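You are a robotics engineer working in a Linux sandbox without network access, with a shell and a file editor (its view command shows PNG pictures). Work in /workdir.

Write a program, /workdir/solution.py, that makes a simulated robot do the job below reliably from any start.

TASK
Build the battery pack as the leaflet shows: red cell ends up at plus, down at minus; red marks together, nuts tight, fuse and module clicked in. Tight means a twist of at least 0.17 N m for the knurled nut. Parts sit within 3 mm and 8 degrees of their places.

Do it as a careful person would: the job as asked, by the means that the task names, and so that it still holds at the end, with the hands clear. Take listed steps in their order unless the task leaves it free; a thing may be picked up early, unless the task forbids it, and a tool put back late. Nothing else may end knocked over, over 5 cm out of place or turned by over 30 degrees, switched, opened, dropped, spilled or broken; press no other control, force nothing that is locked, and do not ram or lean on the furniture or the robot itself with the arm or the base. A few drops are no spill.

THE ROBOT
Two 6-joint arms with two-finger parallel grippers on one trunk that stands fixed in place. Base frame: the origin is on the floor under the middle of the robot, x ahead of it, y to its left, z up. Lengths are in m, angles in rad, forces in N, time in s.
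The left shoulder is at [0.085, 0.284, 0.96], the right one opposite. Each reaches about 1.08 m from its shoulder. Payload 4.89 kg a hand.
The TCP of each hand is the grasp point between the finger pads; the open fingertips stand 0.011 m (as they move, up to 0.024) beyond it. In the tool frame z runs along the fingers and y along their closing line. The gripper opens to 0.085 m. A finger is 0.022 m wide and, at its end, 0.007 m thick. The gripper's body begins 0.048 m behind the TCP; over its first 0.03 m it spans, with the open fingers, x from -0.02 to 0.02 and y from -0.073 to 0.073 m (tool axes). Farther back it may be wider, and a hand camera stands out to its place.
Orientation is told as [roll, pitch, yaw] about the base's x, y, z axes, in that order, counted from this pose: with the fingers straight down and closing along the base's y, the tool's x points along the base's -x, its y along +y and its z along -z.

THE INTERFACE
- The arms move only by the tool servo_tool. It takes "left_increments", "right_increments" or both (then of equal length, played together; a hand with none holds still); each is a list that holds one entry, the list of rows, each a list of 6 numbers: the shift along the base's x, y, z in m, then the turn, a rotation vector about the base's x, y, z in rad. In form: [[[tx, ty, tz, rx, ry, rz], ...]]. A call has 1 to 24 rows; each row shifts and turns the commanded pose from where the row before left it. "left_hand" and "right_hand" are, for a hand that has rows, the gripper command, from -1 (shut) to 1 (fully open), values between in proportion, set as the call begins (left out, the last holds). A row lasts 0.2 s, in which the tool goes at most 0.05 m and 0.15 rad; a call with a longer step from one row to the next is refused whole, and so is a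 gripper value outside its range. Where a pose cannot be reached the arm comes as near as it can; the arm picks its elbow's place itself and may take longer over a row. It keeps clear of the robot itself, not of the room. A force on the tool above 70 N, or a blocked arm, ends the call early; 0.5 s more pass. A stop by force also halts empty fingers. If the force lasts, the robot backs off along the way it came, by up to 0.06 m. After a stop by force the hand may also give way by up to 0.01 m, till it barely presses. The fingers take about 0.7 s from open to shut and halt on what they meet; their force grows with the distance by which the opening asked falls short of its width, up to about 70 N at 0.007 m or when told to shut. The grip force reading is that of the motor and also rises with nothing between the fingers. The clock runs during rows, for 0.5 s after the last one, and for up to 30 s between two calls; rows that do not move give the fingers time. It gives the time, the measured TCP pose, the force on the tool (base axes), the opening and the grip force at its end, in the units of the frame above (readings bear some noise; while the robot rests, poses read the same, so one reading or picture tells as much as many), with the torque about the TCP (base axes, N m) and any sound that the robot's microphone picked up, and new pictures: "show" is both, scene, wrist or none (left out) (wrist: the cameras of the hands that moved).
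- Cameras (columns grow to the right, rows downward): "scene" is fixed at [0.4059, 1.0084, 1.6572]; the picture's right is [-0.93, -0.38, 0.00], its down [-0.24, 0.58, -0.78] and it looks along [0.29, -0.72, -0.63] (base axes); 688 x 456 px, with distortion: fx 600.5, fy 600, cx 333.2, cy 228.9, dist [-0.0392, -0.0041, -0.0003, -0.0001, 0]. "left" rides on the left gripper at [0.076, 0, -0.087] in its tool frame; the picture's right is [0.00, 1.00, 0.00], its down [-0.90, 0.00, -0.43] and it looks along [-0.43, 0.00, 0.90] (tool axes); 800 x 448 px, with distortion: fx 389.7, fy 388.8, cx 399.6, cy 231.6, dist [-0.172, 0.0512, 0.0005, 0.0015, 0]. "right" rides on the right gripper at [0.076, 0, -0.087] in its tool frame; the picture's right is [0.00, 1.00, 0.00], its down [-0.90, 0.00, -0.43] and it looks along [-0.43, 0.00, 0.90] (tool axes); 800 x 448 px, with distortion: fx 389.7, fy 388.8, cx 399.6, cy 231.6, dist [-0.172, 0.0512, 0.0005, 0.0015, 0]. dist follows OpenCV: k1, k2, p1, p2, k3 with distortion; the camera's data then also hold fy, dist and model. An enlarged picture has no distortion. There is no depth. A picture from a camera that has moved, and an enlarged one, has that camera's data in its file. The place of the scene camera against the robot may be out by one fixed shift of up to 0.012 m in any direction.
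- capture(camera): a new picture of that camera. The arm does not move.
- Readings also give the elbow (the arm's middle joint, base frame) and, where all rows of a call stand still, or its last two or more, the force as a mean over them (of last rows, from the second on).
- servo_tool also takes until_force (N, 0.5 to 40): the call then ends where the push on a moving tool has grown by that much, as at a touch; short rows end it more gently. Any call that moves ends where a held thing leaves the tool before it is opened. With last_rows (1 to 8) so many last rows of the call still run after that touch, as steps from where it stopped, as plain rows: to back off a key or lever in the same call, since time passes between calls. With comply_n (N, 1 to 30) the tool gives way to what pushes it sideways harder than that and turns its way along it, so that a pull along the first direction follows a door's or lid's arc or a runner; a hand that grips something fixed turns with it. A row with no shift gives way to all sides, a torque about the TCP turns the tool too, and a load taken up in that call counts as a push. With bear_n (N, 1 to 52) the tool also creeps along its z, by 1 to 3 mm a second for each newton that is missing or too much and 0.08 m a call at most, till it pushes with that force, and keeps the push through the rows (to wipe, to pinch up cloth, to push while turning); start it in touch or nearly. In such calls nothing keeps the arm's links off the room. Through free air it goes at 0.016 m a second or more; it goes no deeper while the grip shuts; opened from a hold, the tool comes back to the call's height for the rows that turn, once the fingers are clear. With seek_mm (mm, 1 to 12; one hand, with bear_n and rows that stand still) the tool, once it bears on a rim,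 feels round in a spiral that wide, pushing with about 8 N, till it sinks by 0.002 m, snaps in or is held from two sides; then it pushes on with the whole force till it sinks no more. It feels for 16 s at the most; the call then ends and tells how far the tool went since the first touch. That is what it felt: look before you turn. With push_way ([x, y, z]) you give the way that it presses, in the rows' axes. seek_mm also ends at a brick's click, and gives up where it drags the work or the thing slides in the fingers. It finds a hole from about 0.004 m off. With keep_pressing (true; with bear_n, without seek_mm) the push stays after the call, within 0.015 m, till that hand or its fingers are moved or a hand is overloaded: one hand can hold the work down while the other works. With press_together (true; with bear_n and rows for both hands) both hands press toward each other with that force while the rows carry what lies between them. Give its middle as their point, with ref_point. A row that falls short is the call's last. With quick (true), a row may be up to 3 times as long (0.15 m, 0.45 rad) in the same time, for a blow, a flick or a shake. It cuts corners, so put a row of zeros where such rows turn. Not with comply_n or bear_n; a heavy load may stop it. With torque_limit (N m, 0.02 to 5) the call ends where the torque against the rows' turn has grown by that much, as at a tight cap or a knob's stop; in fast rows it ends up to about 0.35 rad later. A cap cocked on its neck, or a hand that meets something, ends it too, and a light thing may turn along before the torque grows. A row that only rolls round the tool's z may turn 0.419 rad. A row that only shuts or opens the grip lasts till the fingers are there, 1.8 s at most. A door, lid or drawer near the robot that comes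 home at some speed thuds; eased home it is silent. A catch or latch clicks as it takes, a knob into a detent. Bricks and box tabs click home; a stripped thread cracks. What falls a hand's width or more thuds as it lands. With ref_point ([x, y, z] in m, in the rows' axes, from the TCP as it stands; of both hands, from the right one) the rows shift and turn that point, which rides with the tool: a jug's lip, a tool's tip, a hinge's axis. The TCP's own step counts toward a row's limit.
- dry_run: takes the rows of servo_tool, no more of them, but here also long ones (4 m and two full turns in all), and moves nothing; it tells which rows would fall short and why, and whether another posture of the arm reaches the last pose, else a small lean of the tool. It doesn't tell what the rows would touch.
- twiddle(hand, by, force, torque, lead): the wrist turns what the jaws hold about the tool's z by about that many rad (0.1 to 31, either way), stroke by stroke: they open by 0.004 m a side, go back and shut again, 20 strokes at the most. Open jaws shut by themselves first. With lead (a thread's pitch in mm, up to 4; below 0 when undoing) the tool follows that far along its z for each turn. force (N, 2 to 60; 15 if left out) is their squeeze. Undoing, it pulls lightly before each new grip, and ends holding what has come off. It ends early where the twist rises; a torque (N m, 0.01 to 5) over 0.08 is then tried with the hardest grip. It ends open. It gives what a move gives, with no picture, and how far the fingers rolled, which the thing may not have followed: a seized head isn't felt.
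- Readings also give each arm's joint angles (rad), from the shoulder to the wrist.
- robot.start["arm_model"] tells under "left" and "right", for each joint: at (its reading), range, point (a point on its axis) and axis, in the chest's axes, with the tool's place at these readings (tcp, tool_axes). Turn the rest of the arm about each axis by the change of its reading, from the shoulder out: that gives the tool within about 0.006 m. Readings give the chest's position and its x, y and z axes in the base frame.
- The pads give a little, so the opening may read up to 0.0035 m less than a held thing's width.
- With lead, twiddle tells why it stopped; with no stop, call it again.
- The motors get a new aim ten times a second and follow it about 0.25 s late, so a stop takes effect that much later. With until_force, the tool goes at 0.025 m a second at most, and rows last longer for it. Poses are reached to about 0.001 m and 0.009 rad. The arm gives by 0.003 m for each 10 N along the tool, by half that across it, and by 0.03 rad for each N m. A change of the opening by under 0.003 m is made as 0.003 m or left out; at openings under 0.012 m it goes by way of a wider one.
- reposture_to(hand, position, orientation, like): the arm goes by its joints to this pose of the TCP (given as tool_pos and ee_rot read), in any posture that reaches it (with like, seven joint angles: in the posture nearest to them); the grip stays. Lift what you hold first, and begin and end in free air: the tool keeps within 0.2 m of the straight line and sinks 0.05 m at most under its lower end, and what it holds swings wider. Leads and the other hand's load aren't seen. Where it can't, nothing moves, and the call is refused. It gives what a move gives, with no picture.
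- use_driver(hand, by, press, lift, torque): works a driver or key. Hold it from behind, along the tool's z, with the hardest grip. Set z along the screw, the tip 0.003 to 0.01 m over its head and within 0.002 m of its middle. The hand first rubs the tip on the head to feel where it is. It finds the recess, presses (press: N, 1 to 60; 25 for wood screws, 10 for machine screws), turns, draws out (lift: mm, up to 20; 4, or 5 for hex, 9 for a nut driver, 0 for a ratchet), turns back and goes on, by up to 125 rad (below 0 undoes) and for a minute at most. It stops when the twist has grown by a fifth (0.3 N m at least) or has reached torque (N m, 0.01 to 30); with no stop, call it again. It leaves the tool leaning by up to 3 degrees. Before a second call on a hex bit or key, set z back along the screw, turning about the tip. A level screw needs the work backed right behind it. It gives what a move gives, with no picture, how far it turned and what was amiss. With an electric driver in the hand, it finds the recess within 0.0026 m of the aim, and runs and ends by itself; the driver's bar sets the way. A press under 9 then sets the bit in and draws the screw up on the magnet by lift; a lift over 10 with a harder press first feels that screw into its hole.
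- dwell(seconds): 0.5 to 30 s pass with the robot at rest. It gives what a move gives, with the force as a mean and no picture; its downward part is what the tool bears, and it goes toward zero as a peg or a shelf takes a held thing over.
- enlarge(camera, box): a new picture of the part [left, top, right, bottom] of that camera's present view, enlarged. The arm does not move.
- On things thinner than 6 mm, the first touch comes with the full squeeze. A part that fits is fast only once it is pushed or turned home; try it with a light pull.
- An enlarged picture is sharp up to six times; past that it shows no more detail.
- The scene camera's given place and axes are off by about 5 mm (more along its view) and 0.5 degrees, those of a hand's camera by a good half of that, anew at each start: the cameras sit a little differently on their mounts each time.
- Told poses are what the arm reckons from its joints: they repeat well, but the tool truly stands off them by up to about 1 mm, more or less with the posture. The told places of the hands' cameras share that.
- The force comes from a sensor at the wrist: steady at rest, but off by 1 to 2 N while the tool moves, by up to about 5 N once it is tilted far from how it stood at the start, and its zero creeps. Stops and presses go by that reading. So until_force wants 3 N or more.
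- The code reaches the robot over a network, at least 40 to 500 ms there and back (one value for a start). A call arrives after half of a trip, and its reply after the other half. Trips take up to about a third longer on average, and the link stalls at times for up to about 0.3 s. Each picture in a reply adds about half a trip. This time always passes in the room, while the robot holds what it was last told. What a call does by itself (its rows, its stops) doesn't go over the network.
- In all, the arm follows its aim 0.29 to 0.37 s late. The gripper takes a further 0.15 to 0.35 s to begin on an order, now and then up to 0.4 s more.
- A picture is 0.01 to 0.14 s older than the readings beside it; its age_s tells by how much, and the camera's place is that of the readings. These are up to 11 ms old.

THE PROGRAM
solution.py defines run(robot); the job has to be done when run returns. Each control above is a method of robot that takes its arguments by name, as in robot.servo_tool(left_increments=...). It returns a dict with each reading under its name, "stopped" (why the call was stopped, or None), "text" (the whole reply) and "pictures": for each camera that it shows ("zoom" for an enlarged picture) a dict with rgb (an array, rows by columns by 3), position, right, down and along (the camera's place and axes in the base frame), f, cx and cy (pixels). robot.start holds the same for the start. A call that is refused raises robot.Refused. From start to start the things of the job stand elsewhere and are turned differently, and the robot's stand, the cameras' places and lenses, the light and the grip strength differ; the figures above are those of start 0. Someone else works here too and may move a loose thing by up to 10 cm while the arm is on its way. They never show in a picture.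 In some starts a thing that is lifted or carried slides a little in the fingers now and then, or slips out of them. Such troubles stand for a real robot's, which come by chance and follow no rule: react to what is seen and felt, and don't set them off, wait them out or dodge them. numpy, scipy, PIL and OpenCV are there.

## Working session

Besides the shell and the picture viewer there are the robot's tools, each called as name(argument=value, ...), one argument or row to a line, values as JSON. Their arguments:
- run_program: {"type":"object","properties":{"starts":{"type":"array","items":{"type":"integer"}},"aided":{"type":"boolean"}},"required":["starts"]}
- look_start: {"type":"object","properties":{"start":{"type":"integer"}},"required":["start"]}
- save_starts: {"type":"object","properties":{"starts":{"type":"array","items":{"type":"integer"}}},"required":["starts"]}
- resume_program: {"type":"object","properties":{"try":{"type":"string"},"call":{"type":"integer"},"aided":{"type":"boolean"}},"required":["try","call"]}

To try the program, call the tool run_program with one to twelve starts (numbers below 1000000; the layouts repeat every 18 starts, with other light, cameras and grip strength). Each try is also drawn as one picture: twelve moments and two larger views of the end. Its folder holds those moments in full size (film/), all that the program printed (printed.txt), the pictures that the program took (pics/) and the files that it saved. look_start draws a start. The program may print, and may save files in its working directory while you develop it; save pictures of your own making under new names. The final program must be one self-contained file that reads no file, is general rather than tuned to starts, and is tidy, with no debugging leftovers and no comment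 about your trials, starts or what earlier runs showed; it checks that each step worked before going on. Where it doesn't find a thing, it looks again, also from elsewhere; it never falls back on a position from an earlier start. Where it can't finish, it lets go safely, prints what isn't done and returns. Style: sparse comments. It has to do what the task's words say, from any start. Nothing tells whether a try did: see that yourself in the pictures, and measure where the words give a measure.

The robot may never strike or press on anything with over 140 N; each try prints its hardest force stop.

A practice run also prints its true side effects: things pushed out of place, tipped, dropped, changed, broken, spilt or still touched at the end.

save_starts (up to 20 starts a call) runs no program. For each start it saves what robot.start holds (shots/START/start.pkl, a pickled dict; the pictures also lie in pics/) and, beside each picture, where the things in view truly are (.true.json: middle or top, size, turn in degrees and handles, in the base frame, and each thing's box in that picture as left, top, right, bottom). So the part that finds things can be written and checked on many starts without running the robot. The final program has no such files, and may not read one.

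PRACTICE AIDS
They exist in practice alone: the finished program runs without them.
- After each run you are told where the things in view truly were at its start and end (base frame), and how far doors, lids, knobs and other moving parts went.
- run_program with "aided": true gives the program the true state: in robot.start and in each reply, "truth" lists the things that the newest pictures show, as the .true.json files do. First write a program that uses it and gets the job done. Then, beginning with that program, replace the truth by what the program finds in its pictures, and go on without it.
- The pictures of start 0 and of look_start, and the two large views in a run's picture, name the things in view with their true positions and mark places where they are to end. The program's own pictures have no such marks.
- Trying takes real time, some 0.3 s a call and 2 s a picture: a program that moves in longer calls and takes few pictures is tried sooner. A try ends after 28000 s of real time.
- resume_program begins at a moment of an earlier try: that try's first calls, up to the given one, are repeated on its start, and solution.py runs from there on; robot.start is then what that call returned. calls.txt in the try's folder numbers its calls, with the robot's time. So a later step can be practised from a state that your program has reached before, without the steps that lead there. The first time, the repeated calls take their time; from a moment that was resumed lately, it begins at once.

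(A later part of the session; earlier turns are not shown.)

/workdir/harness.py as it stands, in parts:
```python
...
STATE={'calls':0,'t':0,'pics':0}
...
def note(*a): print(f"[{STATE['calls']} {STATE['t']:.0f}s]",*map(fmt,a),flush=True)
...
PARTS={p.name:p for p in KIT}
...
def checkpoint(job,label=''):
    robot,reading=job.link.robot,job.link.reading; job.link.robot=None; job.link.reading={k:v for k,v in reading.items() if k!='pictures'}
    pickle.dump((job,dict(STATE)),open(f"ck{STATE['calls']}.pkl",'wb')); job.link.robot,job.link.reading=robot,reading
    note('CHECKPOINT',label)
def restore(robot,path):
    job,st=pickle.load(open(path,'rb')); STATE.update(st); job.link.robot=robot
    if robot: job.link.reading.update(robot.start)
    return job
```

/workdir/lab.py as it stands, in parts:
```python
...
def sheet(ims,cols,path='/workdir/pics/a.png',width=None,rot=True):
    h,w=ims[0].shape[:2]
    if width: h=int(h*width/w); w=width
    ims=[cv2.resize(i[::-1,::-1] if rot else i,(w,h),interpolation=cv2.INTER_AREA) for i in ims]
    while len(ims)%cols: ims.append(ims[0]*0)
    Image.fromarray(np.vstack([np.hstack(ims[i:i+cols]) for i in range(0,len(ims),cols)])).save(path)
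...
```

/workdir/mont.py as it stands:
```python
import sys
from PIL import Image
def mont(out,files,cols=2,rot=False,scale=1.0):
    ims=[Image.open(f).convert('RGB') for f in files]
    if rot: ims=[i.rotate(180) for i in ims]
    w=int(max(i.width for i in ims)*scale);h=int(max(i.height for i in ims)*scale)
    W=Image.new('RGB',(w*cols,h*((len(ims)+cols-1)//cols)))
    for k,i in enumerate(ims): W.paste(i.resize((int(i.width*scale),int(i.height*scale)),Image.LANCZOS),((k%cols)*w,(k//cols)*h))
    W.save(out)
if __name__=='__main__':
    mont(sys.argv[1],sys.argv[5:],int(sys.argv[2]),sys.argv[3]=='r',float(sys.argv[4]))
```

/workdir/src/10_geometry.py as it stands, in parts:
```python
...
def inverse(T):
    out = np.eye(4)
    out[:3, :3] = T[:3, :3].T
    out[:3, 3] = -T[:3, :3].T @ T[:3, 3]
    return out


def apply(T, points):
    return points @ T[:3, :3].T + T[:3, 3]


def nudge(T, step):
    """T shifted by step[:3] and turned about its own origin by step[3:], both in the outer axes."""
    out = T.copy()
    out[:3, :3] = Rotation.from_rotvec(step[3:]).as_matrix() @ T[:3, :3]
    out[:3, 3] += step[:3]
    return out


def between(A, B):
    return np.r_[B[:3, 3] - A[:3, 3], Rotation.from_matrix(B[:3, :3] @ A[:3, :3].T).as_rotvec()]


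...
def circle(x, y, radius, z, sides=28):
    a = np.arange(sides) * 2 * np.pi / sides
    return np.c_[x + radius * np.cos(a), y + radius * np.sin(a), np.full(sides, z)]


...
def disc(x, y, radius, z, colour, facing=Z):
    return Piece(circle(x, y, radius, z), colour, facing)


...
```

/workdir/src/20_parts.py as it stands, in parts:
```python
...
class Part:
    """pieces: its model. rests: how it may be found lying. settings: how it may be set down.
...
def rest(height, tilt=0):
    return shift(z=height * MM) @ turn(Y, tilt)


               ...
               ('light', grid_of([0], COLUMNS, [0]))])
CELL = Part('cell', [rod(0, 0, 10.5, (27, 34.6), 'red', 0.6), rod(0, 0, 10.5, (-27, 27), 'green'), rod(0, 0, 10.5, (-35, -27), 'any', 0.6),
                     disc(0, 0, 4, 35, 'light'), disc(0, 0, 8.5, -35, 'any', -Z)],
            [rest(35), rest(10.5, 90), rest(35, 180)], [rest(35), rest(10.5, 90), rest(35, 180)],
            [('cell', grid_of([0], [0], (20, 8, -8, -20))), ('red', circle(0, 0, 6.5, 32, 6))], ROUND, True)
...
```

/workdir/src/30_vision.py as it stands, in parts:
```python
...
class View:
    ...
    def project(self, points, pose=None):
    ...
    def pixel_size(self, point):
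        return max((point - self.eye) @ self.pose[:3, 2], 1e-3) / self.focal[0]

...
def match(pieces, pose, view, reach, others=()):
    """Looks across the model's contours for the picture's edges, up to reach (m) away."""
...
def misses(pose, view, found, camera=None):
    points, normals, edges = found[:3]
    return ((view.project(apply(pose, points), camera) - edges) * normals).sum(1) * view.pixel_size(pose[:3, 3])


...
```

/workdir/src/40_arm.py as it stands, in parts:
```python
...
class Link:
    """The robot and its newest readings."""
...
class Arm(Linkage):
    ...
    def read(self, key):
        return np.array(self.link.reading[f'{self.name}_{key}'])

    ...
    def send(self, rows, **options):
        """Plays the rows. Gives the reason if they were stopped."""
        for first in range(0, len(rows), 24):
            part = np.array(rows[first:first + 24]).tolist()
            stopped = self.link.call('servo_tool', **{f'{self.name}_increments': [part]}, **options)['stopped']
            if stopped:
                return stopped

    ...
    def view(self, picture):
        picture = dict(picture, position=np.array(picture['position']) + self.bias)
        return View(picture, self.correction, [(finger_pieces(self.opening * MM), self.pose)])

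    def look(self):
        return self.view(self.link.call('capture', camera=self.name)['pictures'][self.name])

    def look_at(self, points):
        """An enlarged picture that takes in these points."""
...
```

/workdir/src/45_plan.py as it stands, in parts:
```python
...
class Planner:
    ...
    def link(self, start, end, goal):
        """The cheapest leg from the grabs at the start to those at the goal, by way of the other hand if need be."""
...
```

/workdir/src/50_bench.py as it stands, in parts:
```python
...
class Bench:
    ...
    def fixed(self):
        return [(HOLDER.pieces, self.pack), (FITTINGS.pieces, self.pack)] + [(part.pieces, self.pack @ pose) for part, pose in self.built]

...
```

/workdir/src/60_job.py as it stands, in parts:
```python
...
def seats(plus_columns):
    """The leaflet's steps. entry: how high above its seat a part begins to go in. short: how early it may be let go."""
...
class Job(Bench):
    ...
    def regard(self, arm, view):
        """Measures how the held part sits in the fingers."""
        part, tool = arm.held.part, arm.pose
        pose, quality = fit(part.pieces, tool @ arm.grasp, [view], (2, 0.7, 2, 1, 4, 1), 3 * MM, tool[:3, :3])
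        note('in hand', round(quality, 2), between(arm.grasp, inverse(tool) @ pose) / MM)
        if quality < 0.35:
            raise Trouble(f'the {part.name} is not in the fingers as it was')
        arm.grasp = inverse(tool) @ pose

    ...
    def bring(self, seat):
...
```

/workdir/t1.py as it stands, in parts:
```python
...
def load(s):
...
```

```bash
cd /workdir; head -c 1500 runs/007_start1/printed.txt; echo; tail -3 runs/007_start1/calls.txt | cut -c1-200; ls runs/007_start1/pics | grep png | tr '\n' ' '; python3 mont.py pics/a.png 2 r 1 $(ls runs/007_start1/pics/*.png | tail -6)
```

```text
[16 32s] calibrated left [-1.1  0.9  3.3 -5.2  2.3  3.9] [ 3.5 -0.3 -0.6  1.1 -0.  -2.9] 0.92
[30 66s] calibrated right [ 2.6 -2.1 -0.3  2.2 -1.  -4.9] [-0.2 -2.1  0.2 -0.  -0.3 -0.6] 0.85
[52 103s] spot 2.36 sleeve 0.74 0.6129,0.3123,0.7632/1/0
[52 103s] spot 2.30 nut 0.84 0.6069,0.2274,0.7556/2/-0
[52 103s] spot 2.30 nut 0.83 0.6588,0.0520,0.7555/0/0
[52 103s] spot 2.17 sleeve 0.70 0.7183,0.1049,0.7630/1/0
[52 103s] survey ((plate 0.6677,-0.2594,0.7581/0/-0) (spacer 0.7852,-0.2595,0.7571/1/-0) (guard 0.8605,-0.3244,0.7873/1/-0) (guard 0.8602,-0.1941,0.7879/1/-0) (cell 0.6609,0.1022,0.7844/0/0) (cell 0.7420,0.2342,0.7848/0/0) (cell 0.6980,0.1551,0.7846/0/0) (cell 0.7011,0.0531,0.7845/0/0) (cell 0.6496,0.2361,0.7844/0/0) (cell 0.6897,0.3191,0.7848/0/0) (cell 0.6497,0.2912,0.7845/0/0) (cell 0.6497,0.1814,0.7843/0/0) (fuse 0.7590,0.2971,0.7554/90/-169) (module 0.6646,-0.0305,0.7557/90/-7) (sleeve 0.6129,0.3123,0.7632/0/0) (nut 0.6069,0.2274,0.7556/0/0) (nut 0.6588,0.0520,0.7555/0/0) (sleeve 0.7183,0.1049,0.7630/0/0))
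[52 103s] CHECKPOINT 
[52 103s] (39 -13)
[52 103s] plan cell at x 22, y -13 0.6609,0.1022,0.7844/0/0 0.25 ((right 0 35 0.00) (right 0 27 0.00))
[54 117s] confirm cell 0.79 [ 0.4  0.1  0.   1.3  1.3 -0.2]
[59 127s] down 0.95 [-0.6  0.5  0.6 -3.7  1.9 -0.6] None
[63 133s] closed 21.30 63.1 [ 0.2 -0.2  0.1]
[66 137s] in hand 0.62 [ 0.3  0.1  0.3  2.1 -2.7  0. ]
[66 137s] pack 0.78 [-0.1  0.1 -0.  -0.  -0.   0. ]
[71 144s] in hand 0.56 [-0.2 -0.  -0.2  1.  -2.8  0. ]
[
140 288.0 s servo_tool
141 291.0 s servo_tool
142 291.2 s capture
000_left.png 000_right.png 000_scene.png 004_left.png 006_left.png 009_left.png 011_left.png 014_left.png 016_left.png 020_left.png 025_right.png 027_right.png 030_right.png 032_right.png 035_right.png 039_right.png 043_left.png 046_left.png 048_left.png 050_left.png 053_left.png 055_left.png 059_right.png 062_right.png 064_right.png 066_right.png 069_right.png 083_right.png 089_right.png 101_left.png 115_left.png 121_left.png 133_right.png 148_left.png 160_right.png 172_right.png 
```

View /workdir/pics/a.png

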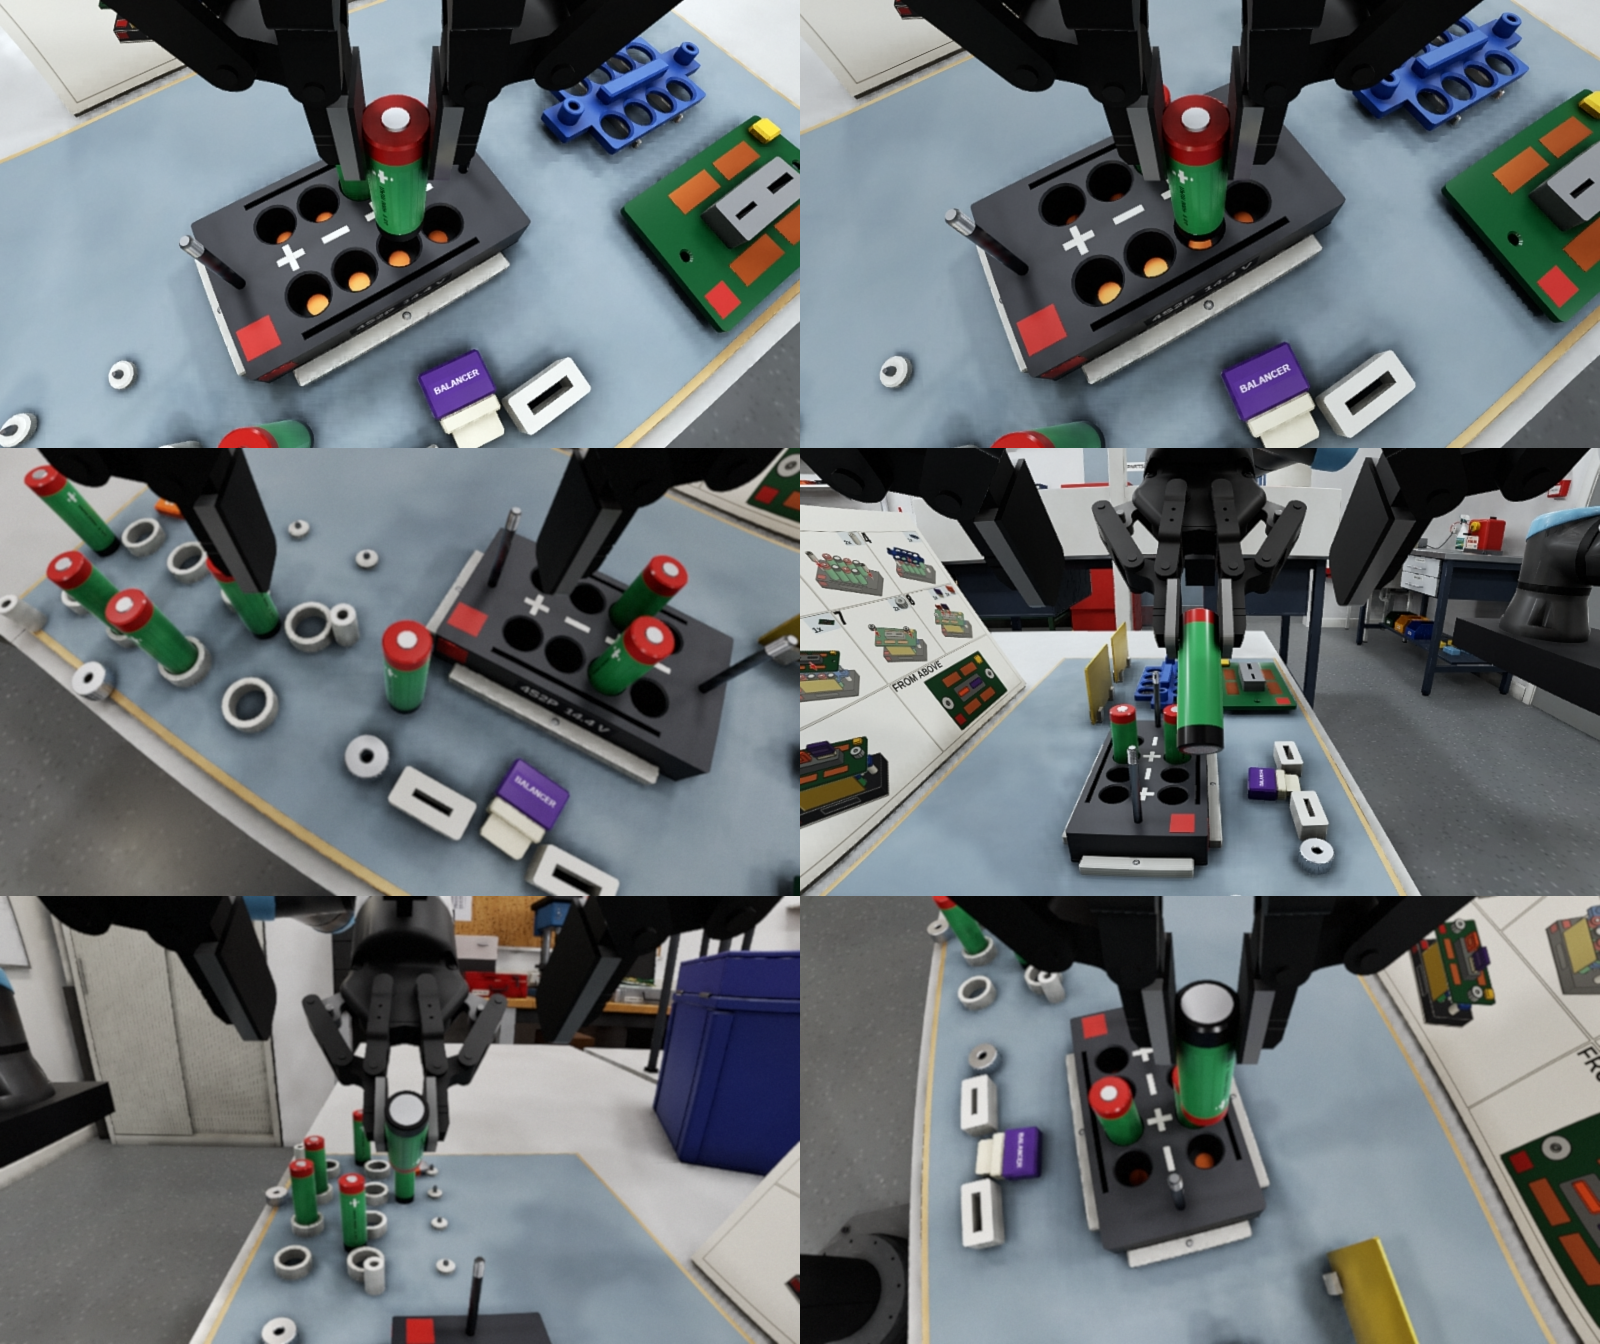

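```bash
cd /workdir
cat >> harness.py <<'E'

def _view_state(v): return {k:x for k,x in v.__dict__.items() if k not in('smooth','maps')}
def _view_set(v,d): v.__dict__.update(d); v.smooth=cv2.GaussianBlur(v.rgb.astype(np.float32),(0,0),0.8); v.maps={}
View.__getstate__=_view_state; View.__setstate__=_view_set
_fit=fit
def fit(pieces,guess,views,spread,*a,**k):
    r=_fit(pieces,guess,views,spread,*a,**k)
    caller=sys._getframe(1)
    if STATE.get('record') and '/src/3' not in caller.f_code.co_filename:
        os.makedirs('fits',exist_ok=True); name=next((p.name for p in [*KIT,HOLDER] if p.pieces is pieces),'other')
        n=len(glob.glob(f"fits/{STATE['calls']:04d}_*"))
        pickle.dump((name,pieces,guess,views,spread,a,k,r),open(f"fits/{STATE['calls']:04d}_{n}_{caller.f_code.co_name}_{name}.pkl",'wb'))
    return r
REAL={}
_call2=Link.call
def call2(self,control,**kw):
    t=time.time(); t0=STATE['t']; r=_call2(self,control,**kw); e=REAL.setdefault(control,[0,0,0]); e[0]+=1; e[1]+=time.time()-t; e[2]+=STATE['t']-t0; return r
Link.call=call2
def timing(): note('REAL',{k:[round(x) for x in v] for k,v in REAL.items()},'cpu',round(time.process_time()))
E
cat > sf.py <<'E'
"""sf.py [-r] files: overlay of recorded fits (-r: refit with present code)"""
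from lab import *
def crop(view,pieces,pose,size=400,pad=1.25,found=True):
    px=view.project(apply(pose,np.vstack([p.points for p in pieces]))); px=np.clip(px,0,view.size); c=(px.min(0)+px.max(0))/2; h=max((px.max(0)-px.min(0)).max()/2*pad,25)
    k=size/2/h; M=np.array([[k,0,size/2-k*c[0]],[0,k,size/2-k*c[1]]])
    im=cv2.warpAffine(view.rgb,M,(size,size),flags=cv2.INTER_CUBIC)
    im=(255*(im/255.)**.75).astype(np.uint8)
    f=match(pieces,pose,view,0.7*MM)
    if len(f[0]):
        ok=(np.abs(misses(pose,view,f))<max(.39*MM,1.04*view.pixel_size(pose[:3,3])))&(f[3]>.5)
        for (u,v),g in zip(view.project(apply(pose,f[0]))@M[:,:2].T+M[:,2],ok): cv2.circle(im,(int(u*16),int(v*16)),18,(0,255,255) if g else (255,0,255),-1,cv2.LINE_AA,4)
    return im
if __name__=='__main__':
    a=sys.argv[1:]; refit='-r' in a; ims=[]
    size=next((int(x[2:]) for x in a if x.startswith('-s')),400)
    for f in [x for x in a if x[0]!='-']:
        name,pieces,guess,views,spread,ar,k,(pose,q)=pickle.load(open(f,'rb'))
        if refit:
            pieces={**PARTS,'holder':HOLDER}[name].pieces if name!='other' else pieces
            pose,q=fit(pieces,guess,views,spread,*ar,**k)
        print(os.path.basename(f),round(q,2),between(guess,pose)/MM)
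        ims+=[crop(v,pieces,pose,size) for v in views]
    sheet(ims,min(len(ims),1600//size))
E
cat > solution.py <<'E'
import sys; sys.path.insert(0,'/workdir')
from harness import *
def run(robot):
    job=restore(robot,'/workdir/runs/007_start1/ck105.pkl'); STATE['record']=True
    out=[]
    ho=job.hand_over
    import harness
    _fit=harness.fit
    def spy(pieces,guess,views,*a,**k):
        r=_fit(pieces,guess,views,*a,**k)
        if pieces is CELL.pieces:
            arm=min(job.arms,key=lambda a:np.linalg.norm((a.pose@a.mount)[:3,3]-views[0].eye))
            out.append((arm.name,arm.look_at(apply(r[0],CELL.corners)),r[0],views[0])); pickle.dump(out,open('cells.pkl','wb'))
        return r
    harness.fit=spy
    try:
        for seat in seats(job.plus_columns)[:1]:
            job.bring(seat); checkpoint(job)
    finally: timing()
E
sed -i 's/if quality < 0.35:/if quality < 0.25:/' src/60_job.py
```

```text
(no output)
```

resume_program(
  try="007_start1",
  call=105,
)

```text
start 1: the program ran to its end; ended at 332 s after 55 calls; force stops 0; side effects: none; picture: runs/008_start1/film.png
truly, at the start (base frame, m): battery cell middle [0.65, 0.29, 0.785], turned -115.0 degrees; battery cell middle [0.65, 0.235, 0.785], turned -90.0 degrees; battery cell middle [0.65, 0.18, 0.785], turned -65.0 degrees; battery cell middle [0.661, 0.101, 0.785], turned 94.0 degrees; battery cell middle [0.69, 0.318, 0.785], turned 18.0 degrees; battery cell middle [0.742, 0.233, 0.785], turned 113.0 degrees; battery cell middle [0.698, 0.154, 0.785], turned 18.0 degrees; battery cell middle [0.701, 0.052, 0.785], turned -103.0 degrees; nylon sleeve middle [0.718, 0.104, 0.763], turned -92.0 degrees; side guard middle [0.861, -0.195, 0.788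], turned -90.0 degrees; nylon sleeve middle [0.613, 0.311, 0.763], turned 61.0 degrees; side guard middle [0.861, -0.325, 0.788], turned -90.0 degrees; cell spacer middle [0.785, -0.26, 0.768], turned -90.0 degrees; contact plate middle [0.668, -0.26, 0.768], turned -90.0 degrees; knurled nut middle [0.659, 0.051, 0.756], turned -125.0 degrees; knurled nut middle [0.607, 0.226, 0.756], turned 121.0 degrees
truly, at the end (base frame, m): battery cell middle [0.757, -0.044, 0.789], turned -145.0 degrees; battery cell middle [0.65, 0.235, 0.785], turned -90.0 degrees; battery cell middle [0.65, 0.18, 0.785], turned -65.0 degrees; battery cell middle [0.802, -0.043, 0.789], turned 79.0 degrees; battery cell middle [0.69, 0.318, 0.785], turned 18.0 degrees; battery cell middle [0.742, 0.233, 0.785], turned 113.0 degrees; battery cell middle [0.698, 0.154, 0.785], turned 17.0 degrees; battery cell middle [0.802, -0.069, 0.789], turned -151.0 degrees; nylon sleeve middle [0.718, 0.104, 0.763], turned -92.0 degrees; side guard middle [0.861, -0.195, 0.788], turned -90.0 degrees; nylon sleeve middle [0.613, 0.311, 0.763], turned 61.0 degrees; side guard middle [0.861, -0.325, 0.788], turned -90.0 degrees; cell spacer middle [0.785, -0.26, 0.768], turned -90.0 degrees; contact plate middle [0.668, -0.26, 0.768], turned -90.0 degrees; knurled nut middle [0.659, 0.051, 0.756], turned -125.0 degrees; knurled nut middle [0.607, 0.226, 0.756], turned 121.0 degrees
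[105 209s] plan cell at x 22, y -39 0.7011,0.0531,0.7845/0/0 6.26 ((right 0 35 0.00) (left 90 0 0.00) (right 0 27 0.00))
[109 222s] confirm cell 0.82 [ 0.2  0.   0.  -4.6 -5.   0.4]
[114 232s] down 0.93 [ 0.8  0.4 -0.1  1.7  2.1  2. ] None
[118 238s] closed 21.30 62.8 [ 0.  -0.4 -0.2]
[123 248s] handover 0.64 [-0.7 -0.   0.5  6.7 -4.3 -4.2]
[127 256s] closed 21.30 63.3 [-0.3  0.8  0.5]
[135 270s] handover 0.66 [-0.4 -0.1 -0.6  9.7 -3.4 -1.7]
[139 278s] closed 21.30 62.7 [ 2.8  1.9 -0.3]
[146 291s] in hand 0.38 [  0.3   0.    0.2  -1.3 -11.9   0. ]
[146 291s] pack 0.81 [-0.1 -0.2 -0.1  0.  -0.  -0.3]
[152 299s] in hand 0.36 [-0.1  0.  -0.1 -0.2 -1.6  0. ]
[152 299s] pack 0.79 [-0.2  0.   0.   0.  -0.  -0.6]
[156 308s] inserted 3.03 0.00 [-0.3  0.1 -1.5  3.7 -4.9  1.4] [ 0.7 -0.2  0.7] stopped in row 16 (right hand): the force on the tool changed by as much as was asked; the commanded pose now lies on the row's line, as far along as the tool got
[157 326s] seek [  0.    3.1  -1.2 -28.    4.  -47.7] None 1.552, -1.089]
right_elbow: [0.3861, -0.323, 1.2161]
right joints allow a turn about the tool's z of: [4.014, -1.92]
the right tool went since the first touch: [-0.0005, -0.0031, -0.0004]
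chest position: [-0.0, -0.0, 0.96]
chest axes: [[1.0, 0.0, 0.0002], [0.0, 1.0, -0.0001], [-0.0002, 0.0001, 1.0]]
[160 332s] CHECKPOINT 
[160 332s] REAL {'servo_tool': [45, 155, 123], 'capture': [5, 6, 0], 'enlarge': [5, 5, 0]} cpu 4
```

```bash
cd /workdir; cat > t8.py <<'E'
from sf import *
o=pickle.load(open('runs/008_start1/cells.pkl','rb'))
ims=[]
for h,v,pose,w in o[:4]:
    p,q=fit(CELL.pieces,pose,[v],(2,2,2,3,3,3),2*MM); print(h,q,between(pose,p)/MM)
    ims.append(crop(v,CELL.pieces,p,700,1.08))
sheet(ims,2)
E
python3 t8.py; sed -n 106,165p runs/008_start1/calls.txt | awk '{printf "%s:%s ",$2,substr($4,1,1)}'
```

```text
right 0.8068805932998657 [-0.1713  0.4306  0.1487  0.6124  4.2359  0.6906]
left 0.6331027150154114 [-0.0049 -0.2957  0.2774  5.6156 -0.5297 -0.0422]
right 0.6227697134017944 [-0.1082  0.0426  0.1909  7.3049 -3.3669 -2.797 ]
right 0.6944325566291809 [-1.163   0.1459 -0.1109  4.9984 -7.1679 -0.4691]
216.2:s 221.6:s 221.8:c 222.2:e 224.4:s 225.7:s 227.0:s 228.3:s 232.0:s 233.3:s 234.6:s 235.9:s 238.2:s 239.8:s 243.6:s 247.5:s 247.7:c 248.1:e 249.9:s 251.4:s 253.7:s 256.1:s 257.6:s 259.5:s 261.2:s 267.0:s 268.3:s 269.6:s 269.8:c 270.2:e 272.3:s 273.8:s 276.1:s 278.4:s 279.9:s 281.6:s 283.5:s 287.7:s 290.6:s 290.9:c 291.3:e 292.8:s 294.1:s 295.4:s 299.1:s 299.3:c 299.7:e 301.2:s 302.6:s 303.9:s 308.1:s 325.6:s 327.6:s 329.6:s 331.8:s 
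```

View /workdir/pics/a.png

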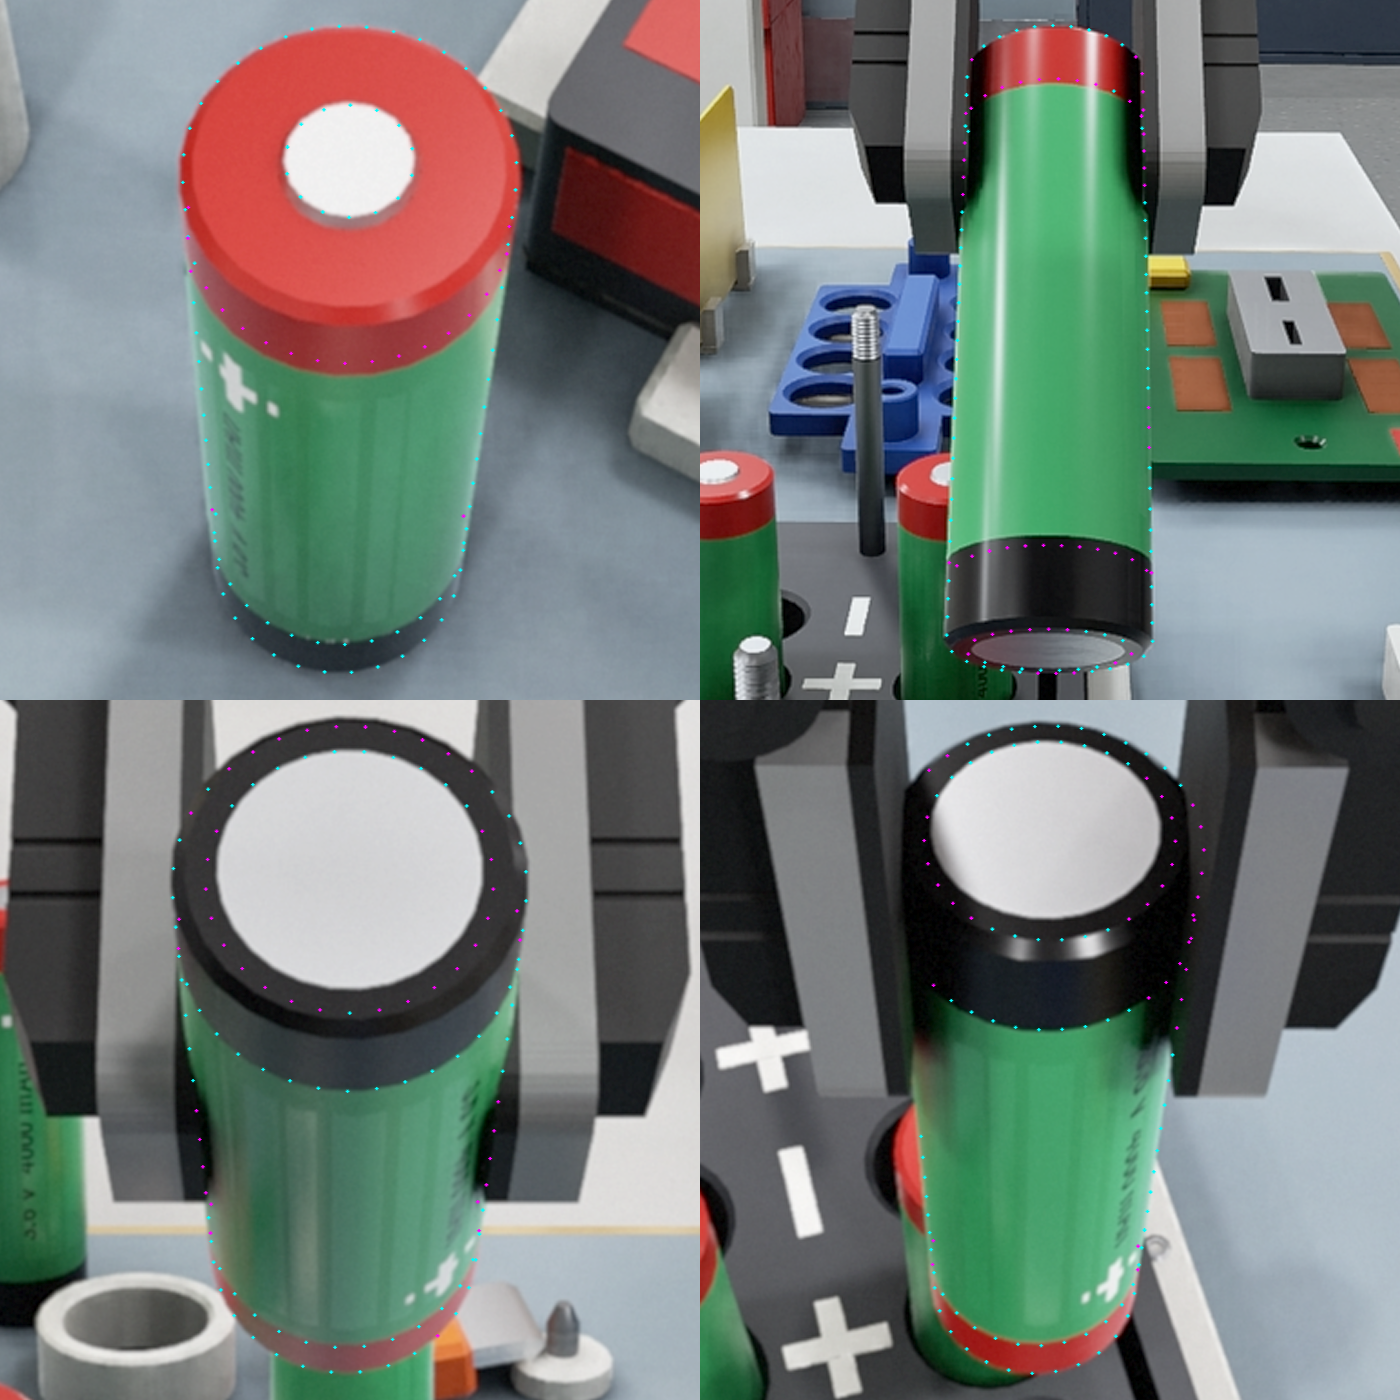

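```bash
cd /workdir; cat >> lab.py <<'E'
def shape(build,dims,items,reaches=(1.5,1,.7,.5,.4,.4),prior=.3):
    """items: [(views,pose)] each with a free pose; dims shared"""
    names=list(dims); poses=[p for v,p in items]
    for reach in reaches:
        pieces=build(**dims); found=[[match(pieces,p,v,reach*MM) for v in vs] for (vs,_),p in zip(items,poses)]
        def deriv(n,f):
            p2=build(**{**dims,n:dims[n]+1e-2}); D=np.zeros_like(f[0])
            for i in np.unique(f[4]):
                m=f[4]==i; V=pieces[i].points; dV=(p2[i].points-V)/1e-2
                D[m]=np.c_[f[0][m],np.ones(m.sum())]@np.linalg.lstsq(np.c_[V,np.ones(len(V))],dV,rcond=1e-9)[0]
            return D
        dP=[[np.array([deriv(n,f) for n in names]) for f in fs] for fs in found]
        def res(x):
            o=[]
            for k,((vs,_),p) in enumerate(zip(items,poses)):
                P=nudge(p,x[len(names)+6*k:][:6]*1e-3*[1,1,1,20,20,20])
                for v,f,D in zip(vs,found[k],dP[k]): o.append(misses(P,v,(f[0]+np.tensordot(x[:len(names)],D,1),f[1],f[2]))*f[3]/MM)
            return np.concatenate(o+[x*prior*.3])
        r=least_squares(res,np.zeros(len(names)+6*len(items)),loss='cauchy',f_scale=max(reach*.2,.08),max_nfev=12)
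        dims={n:dims[n]+d for n,d in zip(names,r.x)}; poses=[nudge(p,r.x[len(names)+6*k:][:6]*1e-3*[1,1,1,20,20,20]) for k,p in enumerate(poses)]
    print('median',np.median(np.abs(r.fun)).round(3),{n:round(float(d),2) for n,d in dims.items()},[(between(a[1],p)/MM) for a,p in zip(items,poses)])
    return dims,poses
E
cat > t8.py <<'E'
from sf import *
o=pickle.load(open('runs/008_start1/cells.pkl','rb'))
def build(a,b,top,bot,r1,r2,z1): return [rod(0,0,10.5,(a,top),'red',.8),rod(0,0,10.5,(b,a),'green'),rod(0,0,10.5,(bot,b),'any',.8),disc(0,0,r1,z1,'light'),disc(0,0,r2,-35,'light',-Z)]
d,P=shape(build,dict(a=26,b=-26,top=34.6,bot=-34.9,r1=4,r2=7.6,z1=35),[([v],p) for h,v,p,w in o])
sheet([crop(e[1],build(**d),p,400,1.08) for e,p in zip(o,P)][:4],4)
E
python3 t8.py
```

```text
median 0.023 {'a': 24.73, 'b': -25.79, 'top': 32.81, 'bot': -34.59, 'r1': 3.91, 'r2': 7.64, 'z1': 34.0} [array([ -2.2548,  -0.5825,   5.962 ,   6.0878,  -1.8193, -60.1631]), array([ -0.0668,   2.5138,   2.1467, -16.6637, -31.0243,  22.606 ]), array([ -0.1509,  -3.2281,   1.7011,  -1.6706,  21.3094, -26.6833]), array([ -1.6347,  -0.7386,   1.2816, -13.4298,  -4.7733,  52.9683]), array([ -1.4844,  -1.0848,   1.7788, -15.5642,  -4.2042,  64.2572])]
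```

View /workdir/pics/a.png

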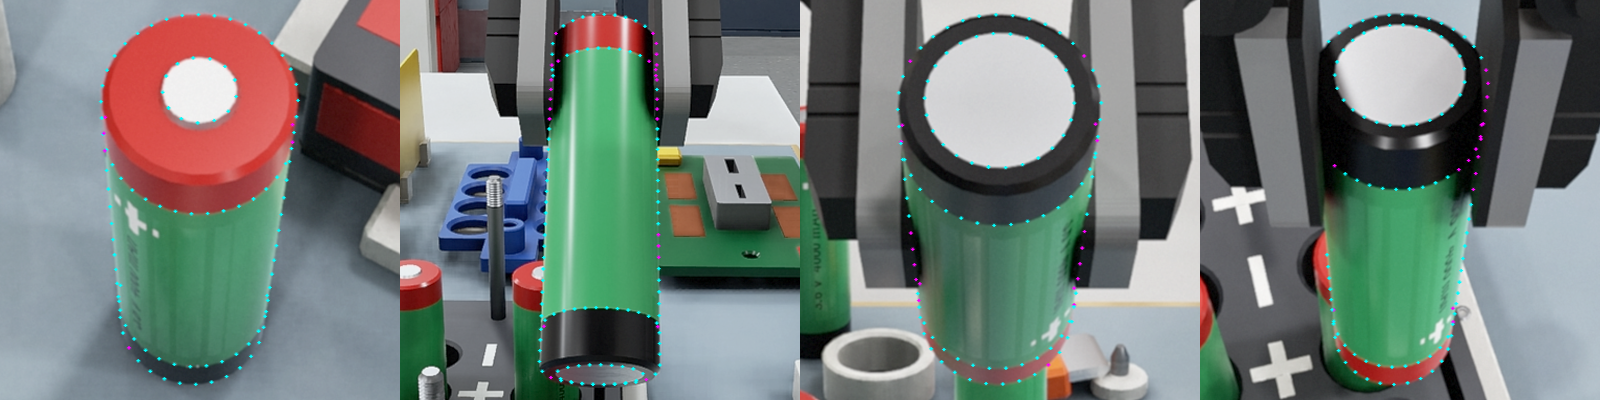

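```bash
cd /workdir; cat > t8.py <<'E'
from sf import *
o=pickle.load(open('runs/008_start1/cells.pkl','rb'))
def build(a,b,top,bot,r1,r2,r): return [rod(0,0,r,(a,top),'red',.8),rod(0,0,r,(b,a),'green'),rod(0,0,r,(bot,b),'any',.8),disc(0,0,r1,35,'light'),disc(0,0,r2,-35,'light',-Z)]
d,P=shape(build,dict(a=25.6,b=-25.6,top=33.8,bot=-34.6,r1=4,r2=7.7,r=10.65),[([v],p) for h,v,p,w in o])
E
python3 t8.py; python3 - <<'E'
import pickle
o=pickle.load(open('/workdir/runs/006_start0/out.pkl','rb'))
for t in o['truth'][7:]: print(t)
E
```

```text
median 0.024 {'a': 25.6, 'b': -25.67, 'top': 33.77, 'bot': -34.56, 'r1': 3.97, 'r2': 7.74, 'r': 10.65} [array([ -1.2868,  -0.0752,   3.0259,   6.0233,  -1.9066, -53.967 ]), array([ -0.0506,   0.4162,   0.8577, -15.8465, -33.024 ,  24.538 ]), array([ -0.1341,  -0.8506,   0.9093,  -2.3451, -36.3535,  30.1063]), array([ -1.3252,   0.2764,   0.0961, -13.2922,  -4.7427,  29.8309]), array([ -1.1815,  -0.0951,   0.6377, -14.4896,  -4.5507,  50.0743])]
{'name': 'battery cell', 'centre': [0.76, 0.175, 0.785], 'size': [0.021, 0.021, 0.07], 'yaw': -90.0, 'tilt': 0, 'foot_top_z': [0.75, 0.82]}
{'name': 'nylon sleeve', 'centre': [0.712, 0.409, 0.753], 'size': [0.015, 0.015, 0.026], 'yaw': 157.0, 'tilt': 0, 'foot_top_z': [0.74, 0.766]}
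{'name': 'side guard', 'centre': [0.911, -0.145, 0.788], 'size': [0.1, 0.003, 0.07], 'yaw': -90.0, 'tilt': 2, 'foot_top_z': [0.753, 0.823]}
{'name': 'nylon sleeve', 'centre': [0.754, -0.013, 0.763], 'size': [0.015, 0.015, 0.026], 'yaw': 175.0, 'tilt': 0, 'foot_top_z': [0.75, 0.776]}
{'name': 'side guard', 'centre': [0.911, -0.275, 0.788], 'size': [0.1, 0.003, 0.07], 'yaw': -90.0, 'tilt': 2, 'foot_top_z': [0.753, 0.823]}
{'name': 'cell spacer', 'centre': [0.819, -0.269, 0.766], 'size': [0.16, 0.074, 0.02], 'yaw': -92.0, 'tilt': 4, 'foot_top_z': [0.75, 0.782]}
{'name': 'contact plate', 'centre': [0.718, -0.21, 0.768], 'size': [0.164, 0.094, 0.02], 'yaw': -90.0, 'tilt': 0, 'foot_top_z': [0.758, 0.778]}
{'name': 'knurled nut', 'centre': [0.648, 0.089, 0.752], 'size': [0.023, 0.023, 0.012], 'yaw': 131.0, 'tilt': 43, 'foot_top_z': [0.737, 0.768]}
{'name': 'knurled nut', 'centre': [0.847, 0.207, 0.756], 'size': [0.023, 0.023, 0.012], 'yaw': -17.0, 'tilt': 0, 'foot_top_z': [0.75, 0.762]}
```

```bash
cd /workdir; python3 - <<'E'
s=open('src/20_parts.py').read()
a=s.index("CELL = Part("); b=s.index("            [rest(35), rest(10.5, 90), rest(35, 180)]")
s=s[:a]+'''CELL = Part('cell', [rod(0, 0, 10.7, (25.8, 34), 'red', 0.8), rod(0, 0, 10.7, (-25.8, 25.8), 'green'), rod(0, 0, 10.7, (-34.8, -25.8), 'any', 0.8),
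                     disc(0, 0, 4, 35.2, 'light'), disc(0, 0, 7.8, -35.2, 'light', -Z)],
'''+s[b:]
open('src/20_parts.py','w').write(s)
E
cat > solution.py <<'E'
import sys; sys.path.insert(0,'/workdir')
from harness import *
def run(robot):
    job=restore(robot,'/workdir/runs/007_start1/ck105.pkl')
    arm=job.arms[0]; P0=arm.pose; c=np.zeros(6)
    np.set_printoptions(precision=1)
    def go(d,still=0,**k):
        nonlocal c
        d=np.r_[d,0,0,0]*MM; c=c+d
        arm.send([d]+[np.zeros(6)]*still,**k); note('cmd',c[:3]/MM,'err',(between(P0,arm.pose)-c)/MM)
    go([0,0,0]); go([0,0,0],3)
    for i in range(6): go([.3,0,0])
    for i in range(5): go([-.3,0,0])
    for i in range(4): go([0,.3,0])
    for i in range(3): go([0,-.3,0])
    go([0,0,10]); go([0,0,0]); go([0,0,10],2); go([0,0,-10]); go([0,0,-10]); go([0,0,0]); go([0,0,10]); go([0,0,-5],until_force=5); go([0,0,-5],until_force=5)
    go([20,0,0]); go([-20,0,0]); go([0,20,0]); go([0,-20,0])
    print(job.link.reading['text'])
    timing()
E
```

```text
(no output)
```

resume_program(
  try="007_start1",
  call=105,
)

```text
start 1: the program ran to its end; ended at 246 s after 33 calls; force stops 0; side effects: none; picture: runs/009_start1/film.png
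truly, at the start (base frame, m): battery cell middle [0.65, 0.29, 0.785], turned -115.0 degrees; battery cell middle [0.65, 0.235, 0.785], turned -90.0 degrees; battery cell middle [0.65, 0.18, 0.785], turned -65.0 degrees; battery cell middle [0.661, 0.101, 0.785], turned 94.0 degrees; battery cell middle [0.69, 0.318, 0.785], turned 18.0 degrees; battery cell middle [0.742, 0.233, 0.785], turned 113.0 degrees; battery cell middle [0.698, 0.154, 0.785], turned 18.0 degrees; battery cell middle [0.701, 0.052, 0.785], turned -103.0 degrees; nylon sleeve middle [0.718, 0.104, 0.763], turned -92.0 degrees; side guard middle [0.861, -0.195, 0.788], turned -90.0 degrees; nylon sleeve middle [0.613, 0.311, 0.763], turned 61.0 degrees; side guard middle [0.861, -0.325, 0.788], turned -90.0 degrees; cell spacer middle [0.785, -0.26, 0.768], turned -90.0 degrees; contact plate middle [0.668, -0.26, 0.768], turned -90.0 degrees; knurled nut middle [0.659, 0.051, 0.756], turned -125.0 degrees; knurled nut middle [0.607, 0.226, 0.756], turned 121.0 degrees
truly, at the end (base frame, m): battery cell middle [0.758, -0.043, 0.789], turned -145.0 degrees; battery cell middle [0.65, 0.235, 0.785], turned -90.0 degrees; battery cell middle [0.65, 0.18, 0.785], turned -65.0 degrees; battery cell middle [0.802, -0.043, 0.789], turned 79.0 degrees; battery cell middle [0.742, 0.233, 0.785], turned 113.0 degrees; battery cell middle [0.698, 0.154, 0.785], turned 18.0 degrees; battery cell middle [0.701, 0.052, 0.785], turned -103.0 degrees; nylon sleeve middle [0.718, 0.104, 0.763], turned -92.0 degrees; side guard middle [0.861, -0.195, 0.788], turned -90.0 degrees; nylon sleeve middle [0.613, 0.311, 0.763], turned 61.0 degrees; side guard middle [0.861, -0.325, 0.788], turned -90.0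 degrees; cell spacer middle [0.785, -0.26, 0.768], turned -90.0 degrees; contact plate middle [0.668, -0.26, 0.768], turned -90.0 degrees; knurled nut middle [0.659, 0.051, 0.756], turned -125.0 degrees; knurled nut middle [0.607, 0.226, 0.756], turned 121.0 degrees; balance module middle [0.675, -0.033, 0.756], turned 83.0 degrees
 0.  0. ] err [-0.2  0.   0.3 -2.2  0.1  0. ]
[114 219s] cmd [1.5 0.  0. ] err [ 0.1  0.   0.2 -1.7  1.   0. ]
[115 220s] cmd [1.2 0.  0. ] err [0.4 0.  0.2 0.  0.  0. ]
[116 222s] cmd [0.9 0.  0. ] err [ 0.7  0.   0.2 -1.7  1.   0. ]
[117 223s] cmd [0.6 0.  0. ] err [-0.2  0.2  0.  -0.5 -0.9  0. ]
[118 224s] cmd [0.3 0.  0. ] err [ 0.2  0.3 -0.1 -1.7  1.   0. ]
[119 225s] cmd [0.3 0.3 0. ] err [ 0.2  0.  -0.1  0.   0.   0. ]
[120 226s] cmd [0.3 0.6 0. ] err [ 0.2 -0.3 -0.1  0.   0.   0. ]
[121 227s] cmd [0.3 0.9 0. ] err [-0.5  0.2 -0.1 -2.2  0.1  0. ]
[122 228s] cmd [0.3 1.2 0. ] err [-0.6 -0.1 -0.1 -1.7  1.   0. ]
[123 229s] cmd [0.3 0.9 0. ] err [-0.5  0.2 -0.1  0.   0.   0. ]
[124 230s] cmd [0.3 0.6 0. ] err [-0.6  0.5 -0.1 -1.7  1.   0. ]
[125 231s] cmd [0.3 0.3 0. ] err [0.1 0.  0.  0.  0.  0. ]
[126 232s] cmd [ 0.3  0.3 10. ] err [-0.  -0.2 -0.2 -0.5 -0.9  0. ]
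[127 234s] cmd [ 0.3  0.3 10. ] err [ 0.1 -0.2 -0.2 -1.7  1.   0. ]
[128 235s] cmd [ 0.3  0.3 20. ] err [ 0.1  0.  -0.  -2.2  0.1  0. ]
[129 236s] cmd [ 0.3  0.3 10. ] err [-0.1  0.   0.2 -1.7  1.   0. ]
[130 237s] cmd [0.3 0.3 0. ] err [-0.1  0.1  0.4 -1.7  1.   0. ]
[131 238s] cmd [0.3 0.3 0. ] err [-0.1  0.1  0.   0.   0.   0. ]
[132 239s] cmd [ 0.3  0.3 10. ] err [-0.2  0.1  0.  -0.5 -0.9  0. ]
[133 240s] cmd [0.3 0.3 5. ] err [-0.   0.1  0.1 -1.7  1.   0. ]
[134 242s] cmd [0.3 0.3 0. ] err [-0.   0.   0.1 -1.7  1.   0. ]
[135 243s] cmd [20.3  0.3  0. ] err [-0.3  0.1 -0.1 -1.7  1.   0. ]
[136 244s] cmd [0.3 0.3 0. ] err [ 0.2  0.2  0.1 -0.5 -0.9  0. ]
[137 245s] cmd [ 0.3 20.3  0. ] err [-0.6 -0.  -0.3 -2.2  0.1  0. ]
[138 246s] cmd [0.3 0.3 0. ] err [0.1 0.4 0.1 0.  0.  0. ]
t: 246.0
left_tool_pos: [0.7595, -0.0426, 0.8838]
left_ee_rot: [0.002, 0.015, -0.527]
left_force: [0.2, -0.1, 0.4]
left_torque: [-0.01, 0.02, 0.01]
left_gripper_width: 0.0847
left_grasp_force: 0.0
left_joint angles: [0.424, 0.956, 0.0, 0.813, 1.756, 1.574, -0.103]
left_elbow: [0.374, 0.2699, 1.2049]
right_tool_pos: [0.4495, -0.5023, 1.0505]
right_ee_rot: [-0.003, 0.0, 0.0]
right_force: [0.6, -0.3, -0.2]
right_torque: [0.04, 0.09, 0.02]
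right_gripper_width: 0.0847
right_grasp_force: 0.0
right_joint angles: [-0.55, -0.26, 0.0, 2.033, 1.775, 1.573, -0.548]
right_elbow: [-0.0299, -0.3572, 1.3708]
left joints allow a turn about the tool's z of: [2.967, -3.142]
chest position: [0.0001, -0.0002, 0.96]
chest axes: [[1.0, 0.0, 0.0], [0.0, 1.0, 0.0001], [0.0, -0.0001, 1.0]]
[138 246s] REAL {'servo_tool': [33, 20, 37]} cpu 1
```

```bash
cd /workdir; cat > solution.py <<'E'
import sys; sys.path.insert(0,'/workdir')
from harness import *
def run(robot):
    job=restore(robot,'/workdir/runs/007_start1/ck105.pkl')
    arm=job.arms[0]; P0=arm.pose; c=np.zeros(6); first=[]
    np.set_printoptions(precision=2)
    def go(d,still=0,**k):
        nonlocal c
        d=np.r_[d,0,0,0]*MM; c=c+d
        arm.send([d]+[np.zeros(6)]*still,**k)
        v=arm.look(); p,q=fit(HOLDER.pieces,job.pack,[v],(3,3,3,1,1,1),2*MM,others=job.fixed()[2:])
        true=job.pack@inverse(p)@arm.pose
        first.append(true)
        print('cmd',c[:3]/MM,'told',(between(P0,arm.pose))/MM,'seen',between(first[0],true)/MM,np.round(arm.joints*4096/2/np.pi,1))
    go([0,0,0])
    for i in range(6): go([.25,0,0])
    for i in range(4): go([-.25,0,0])
    for i in range(5): go([0,.25,0])
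    for i in range(3): go([0,-.25,0])
E
```

```text
(no output)
```

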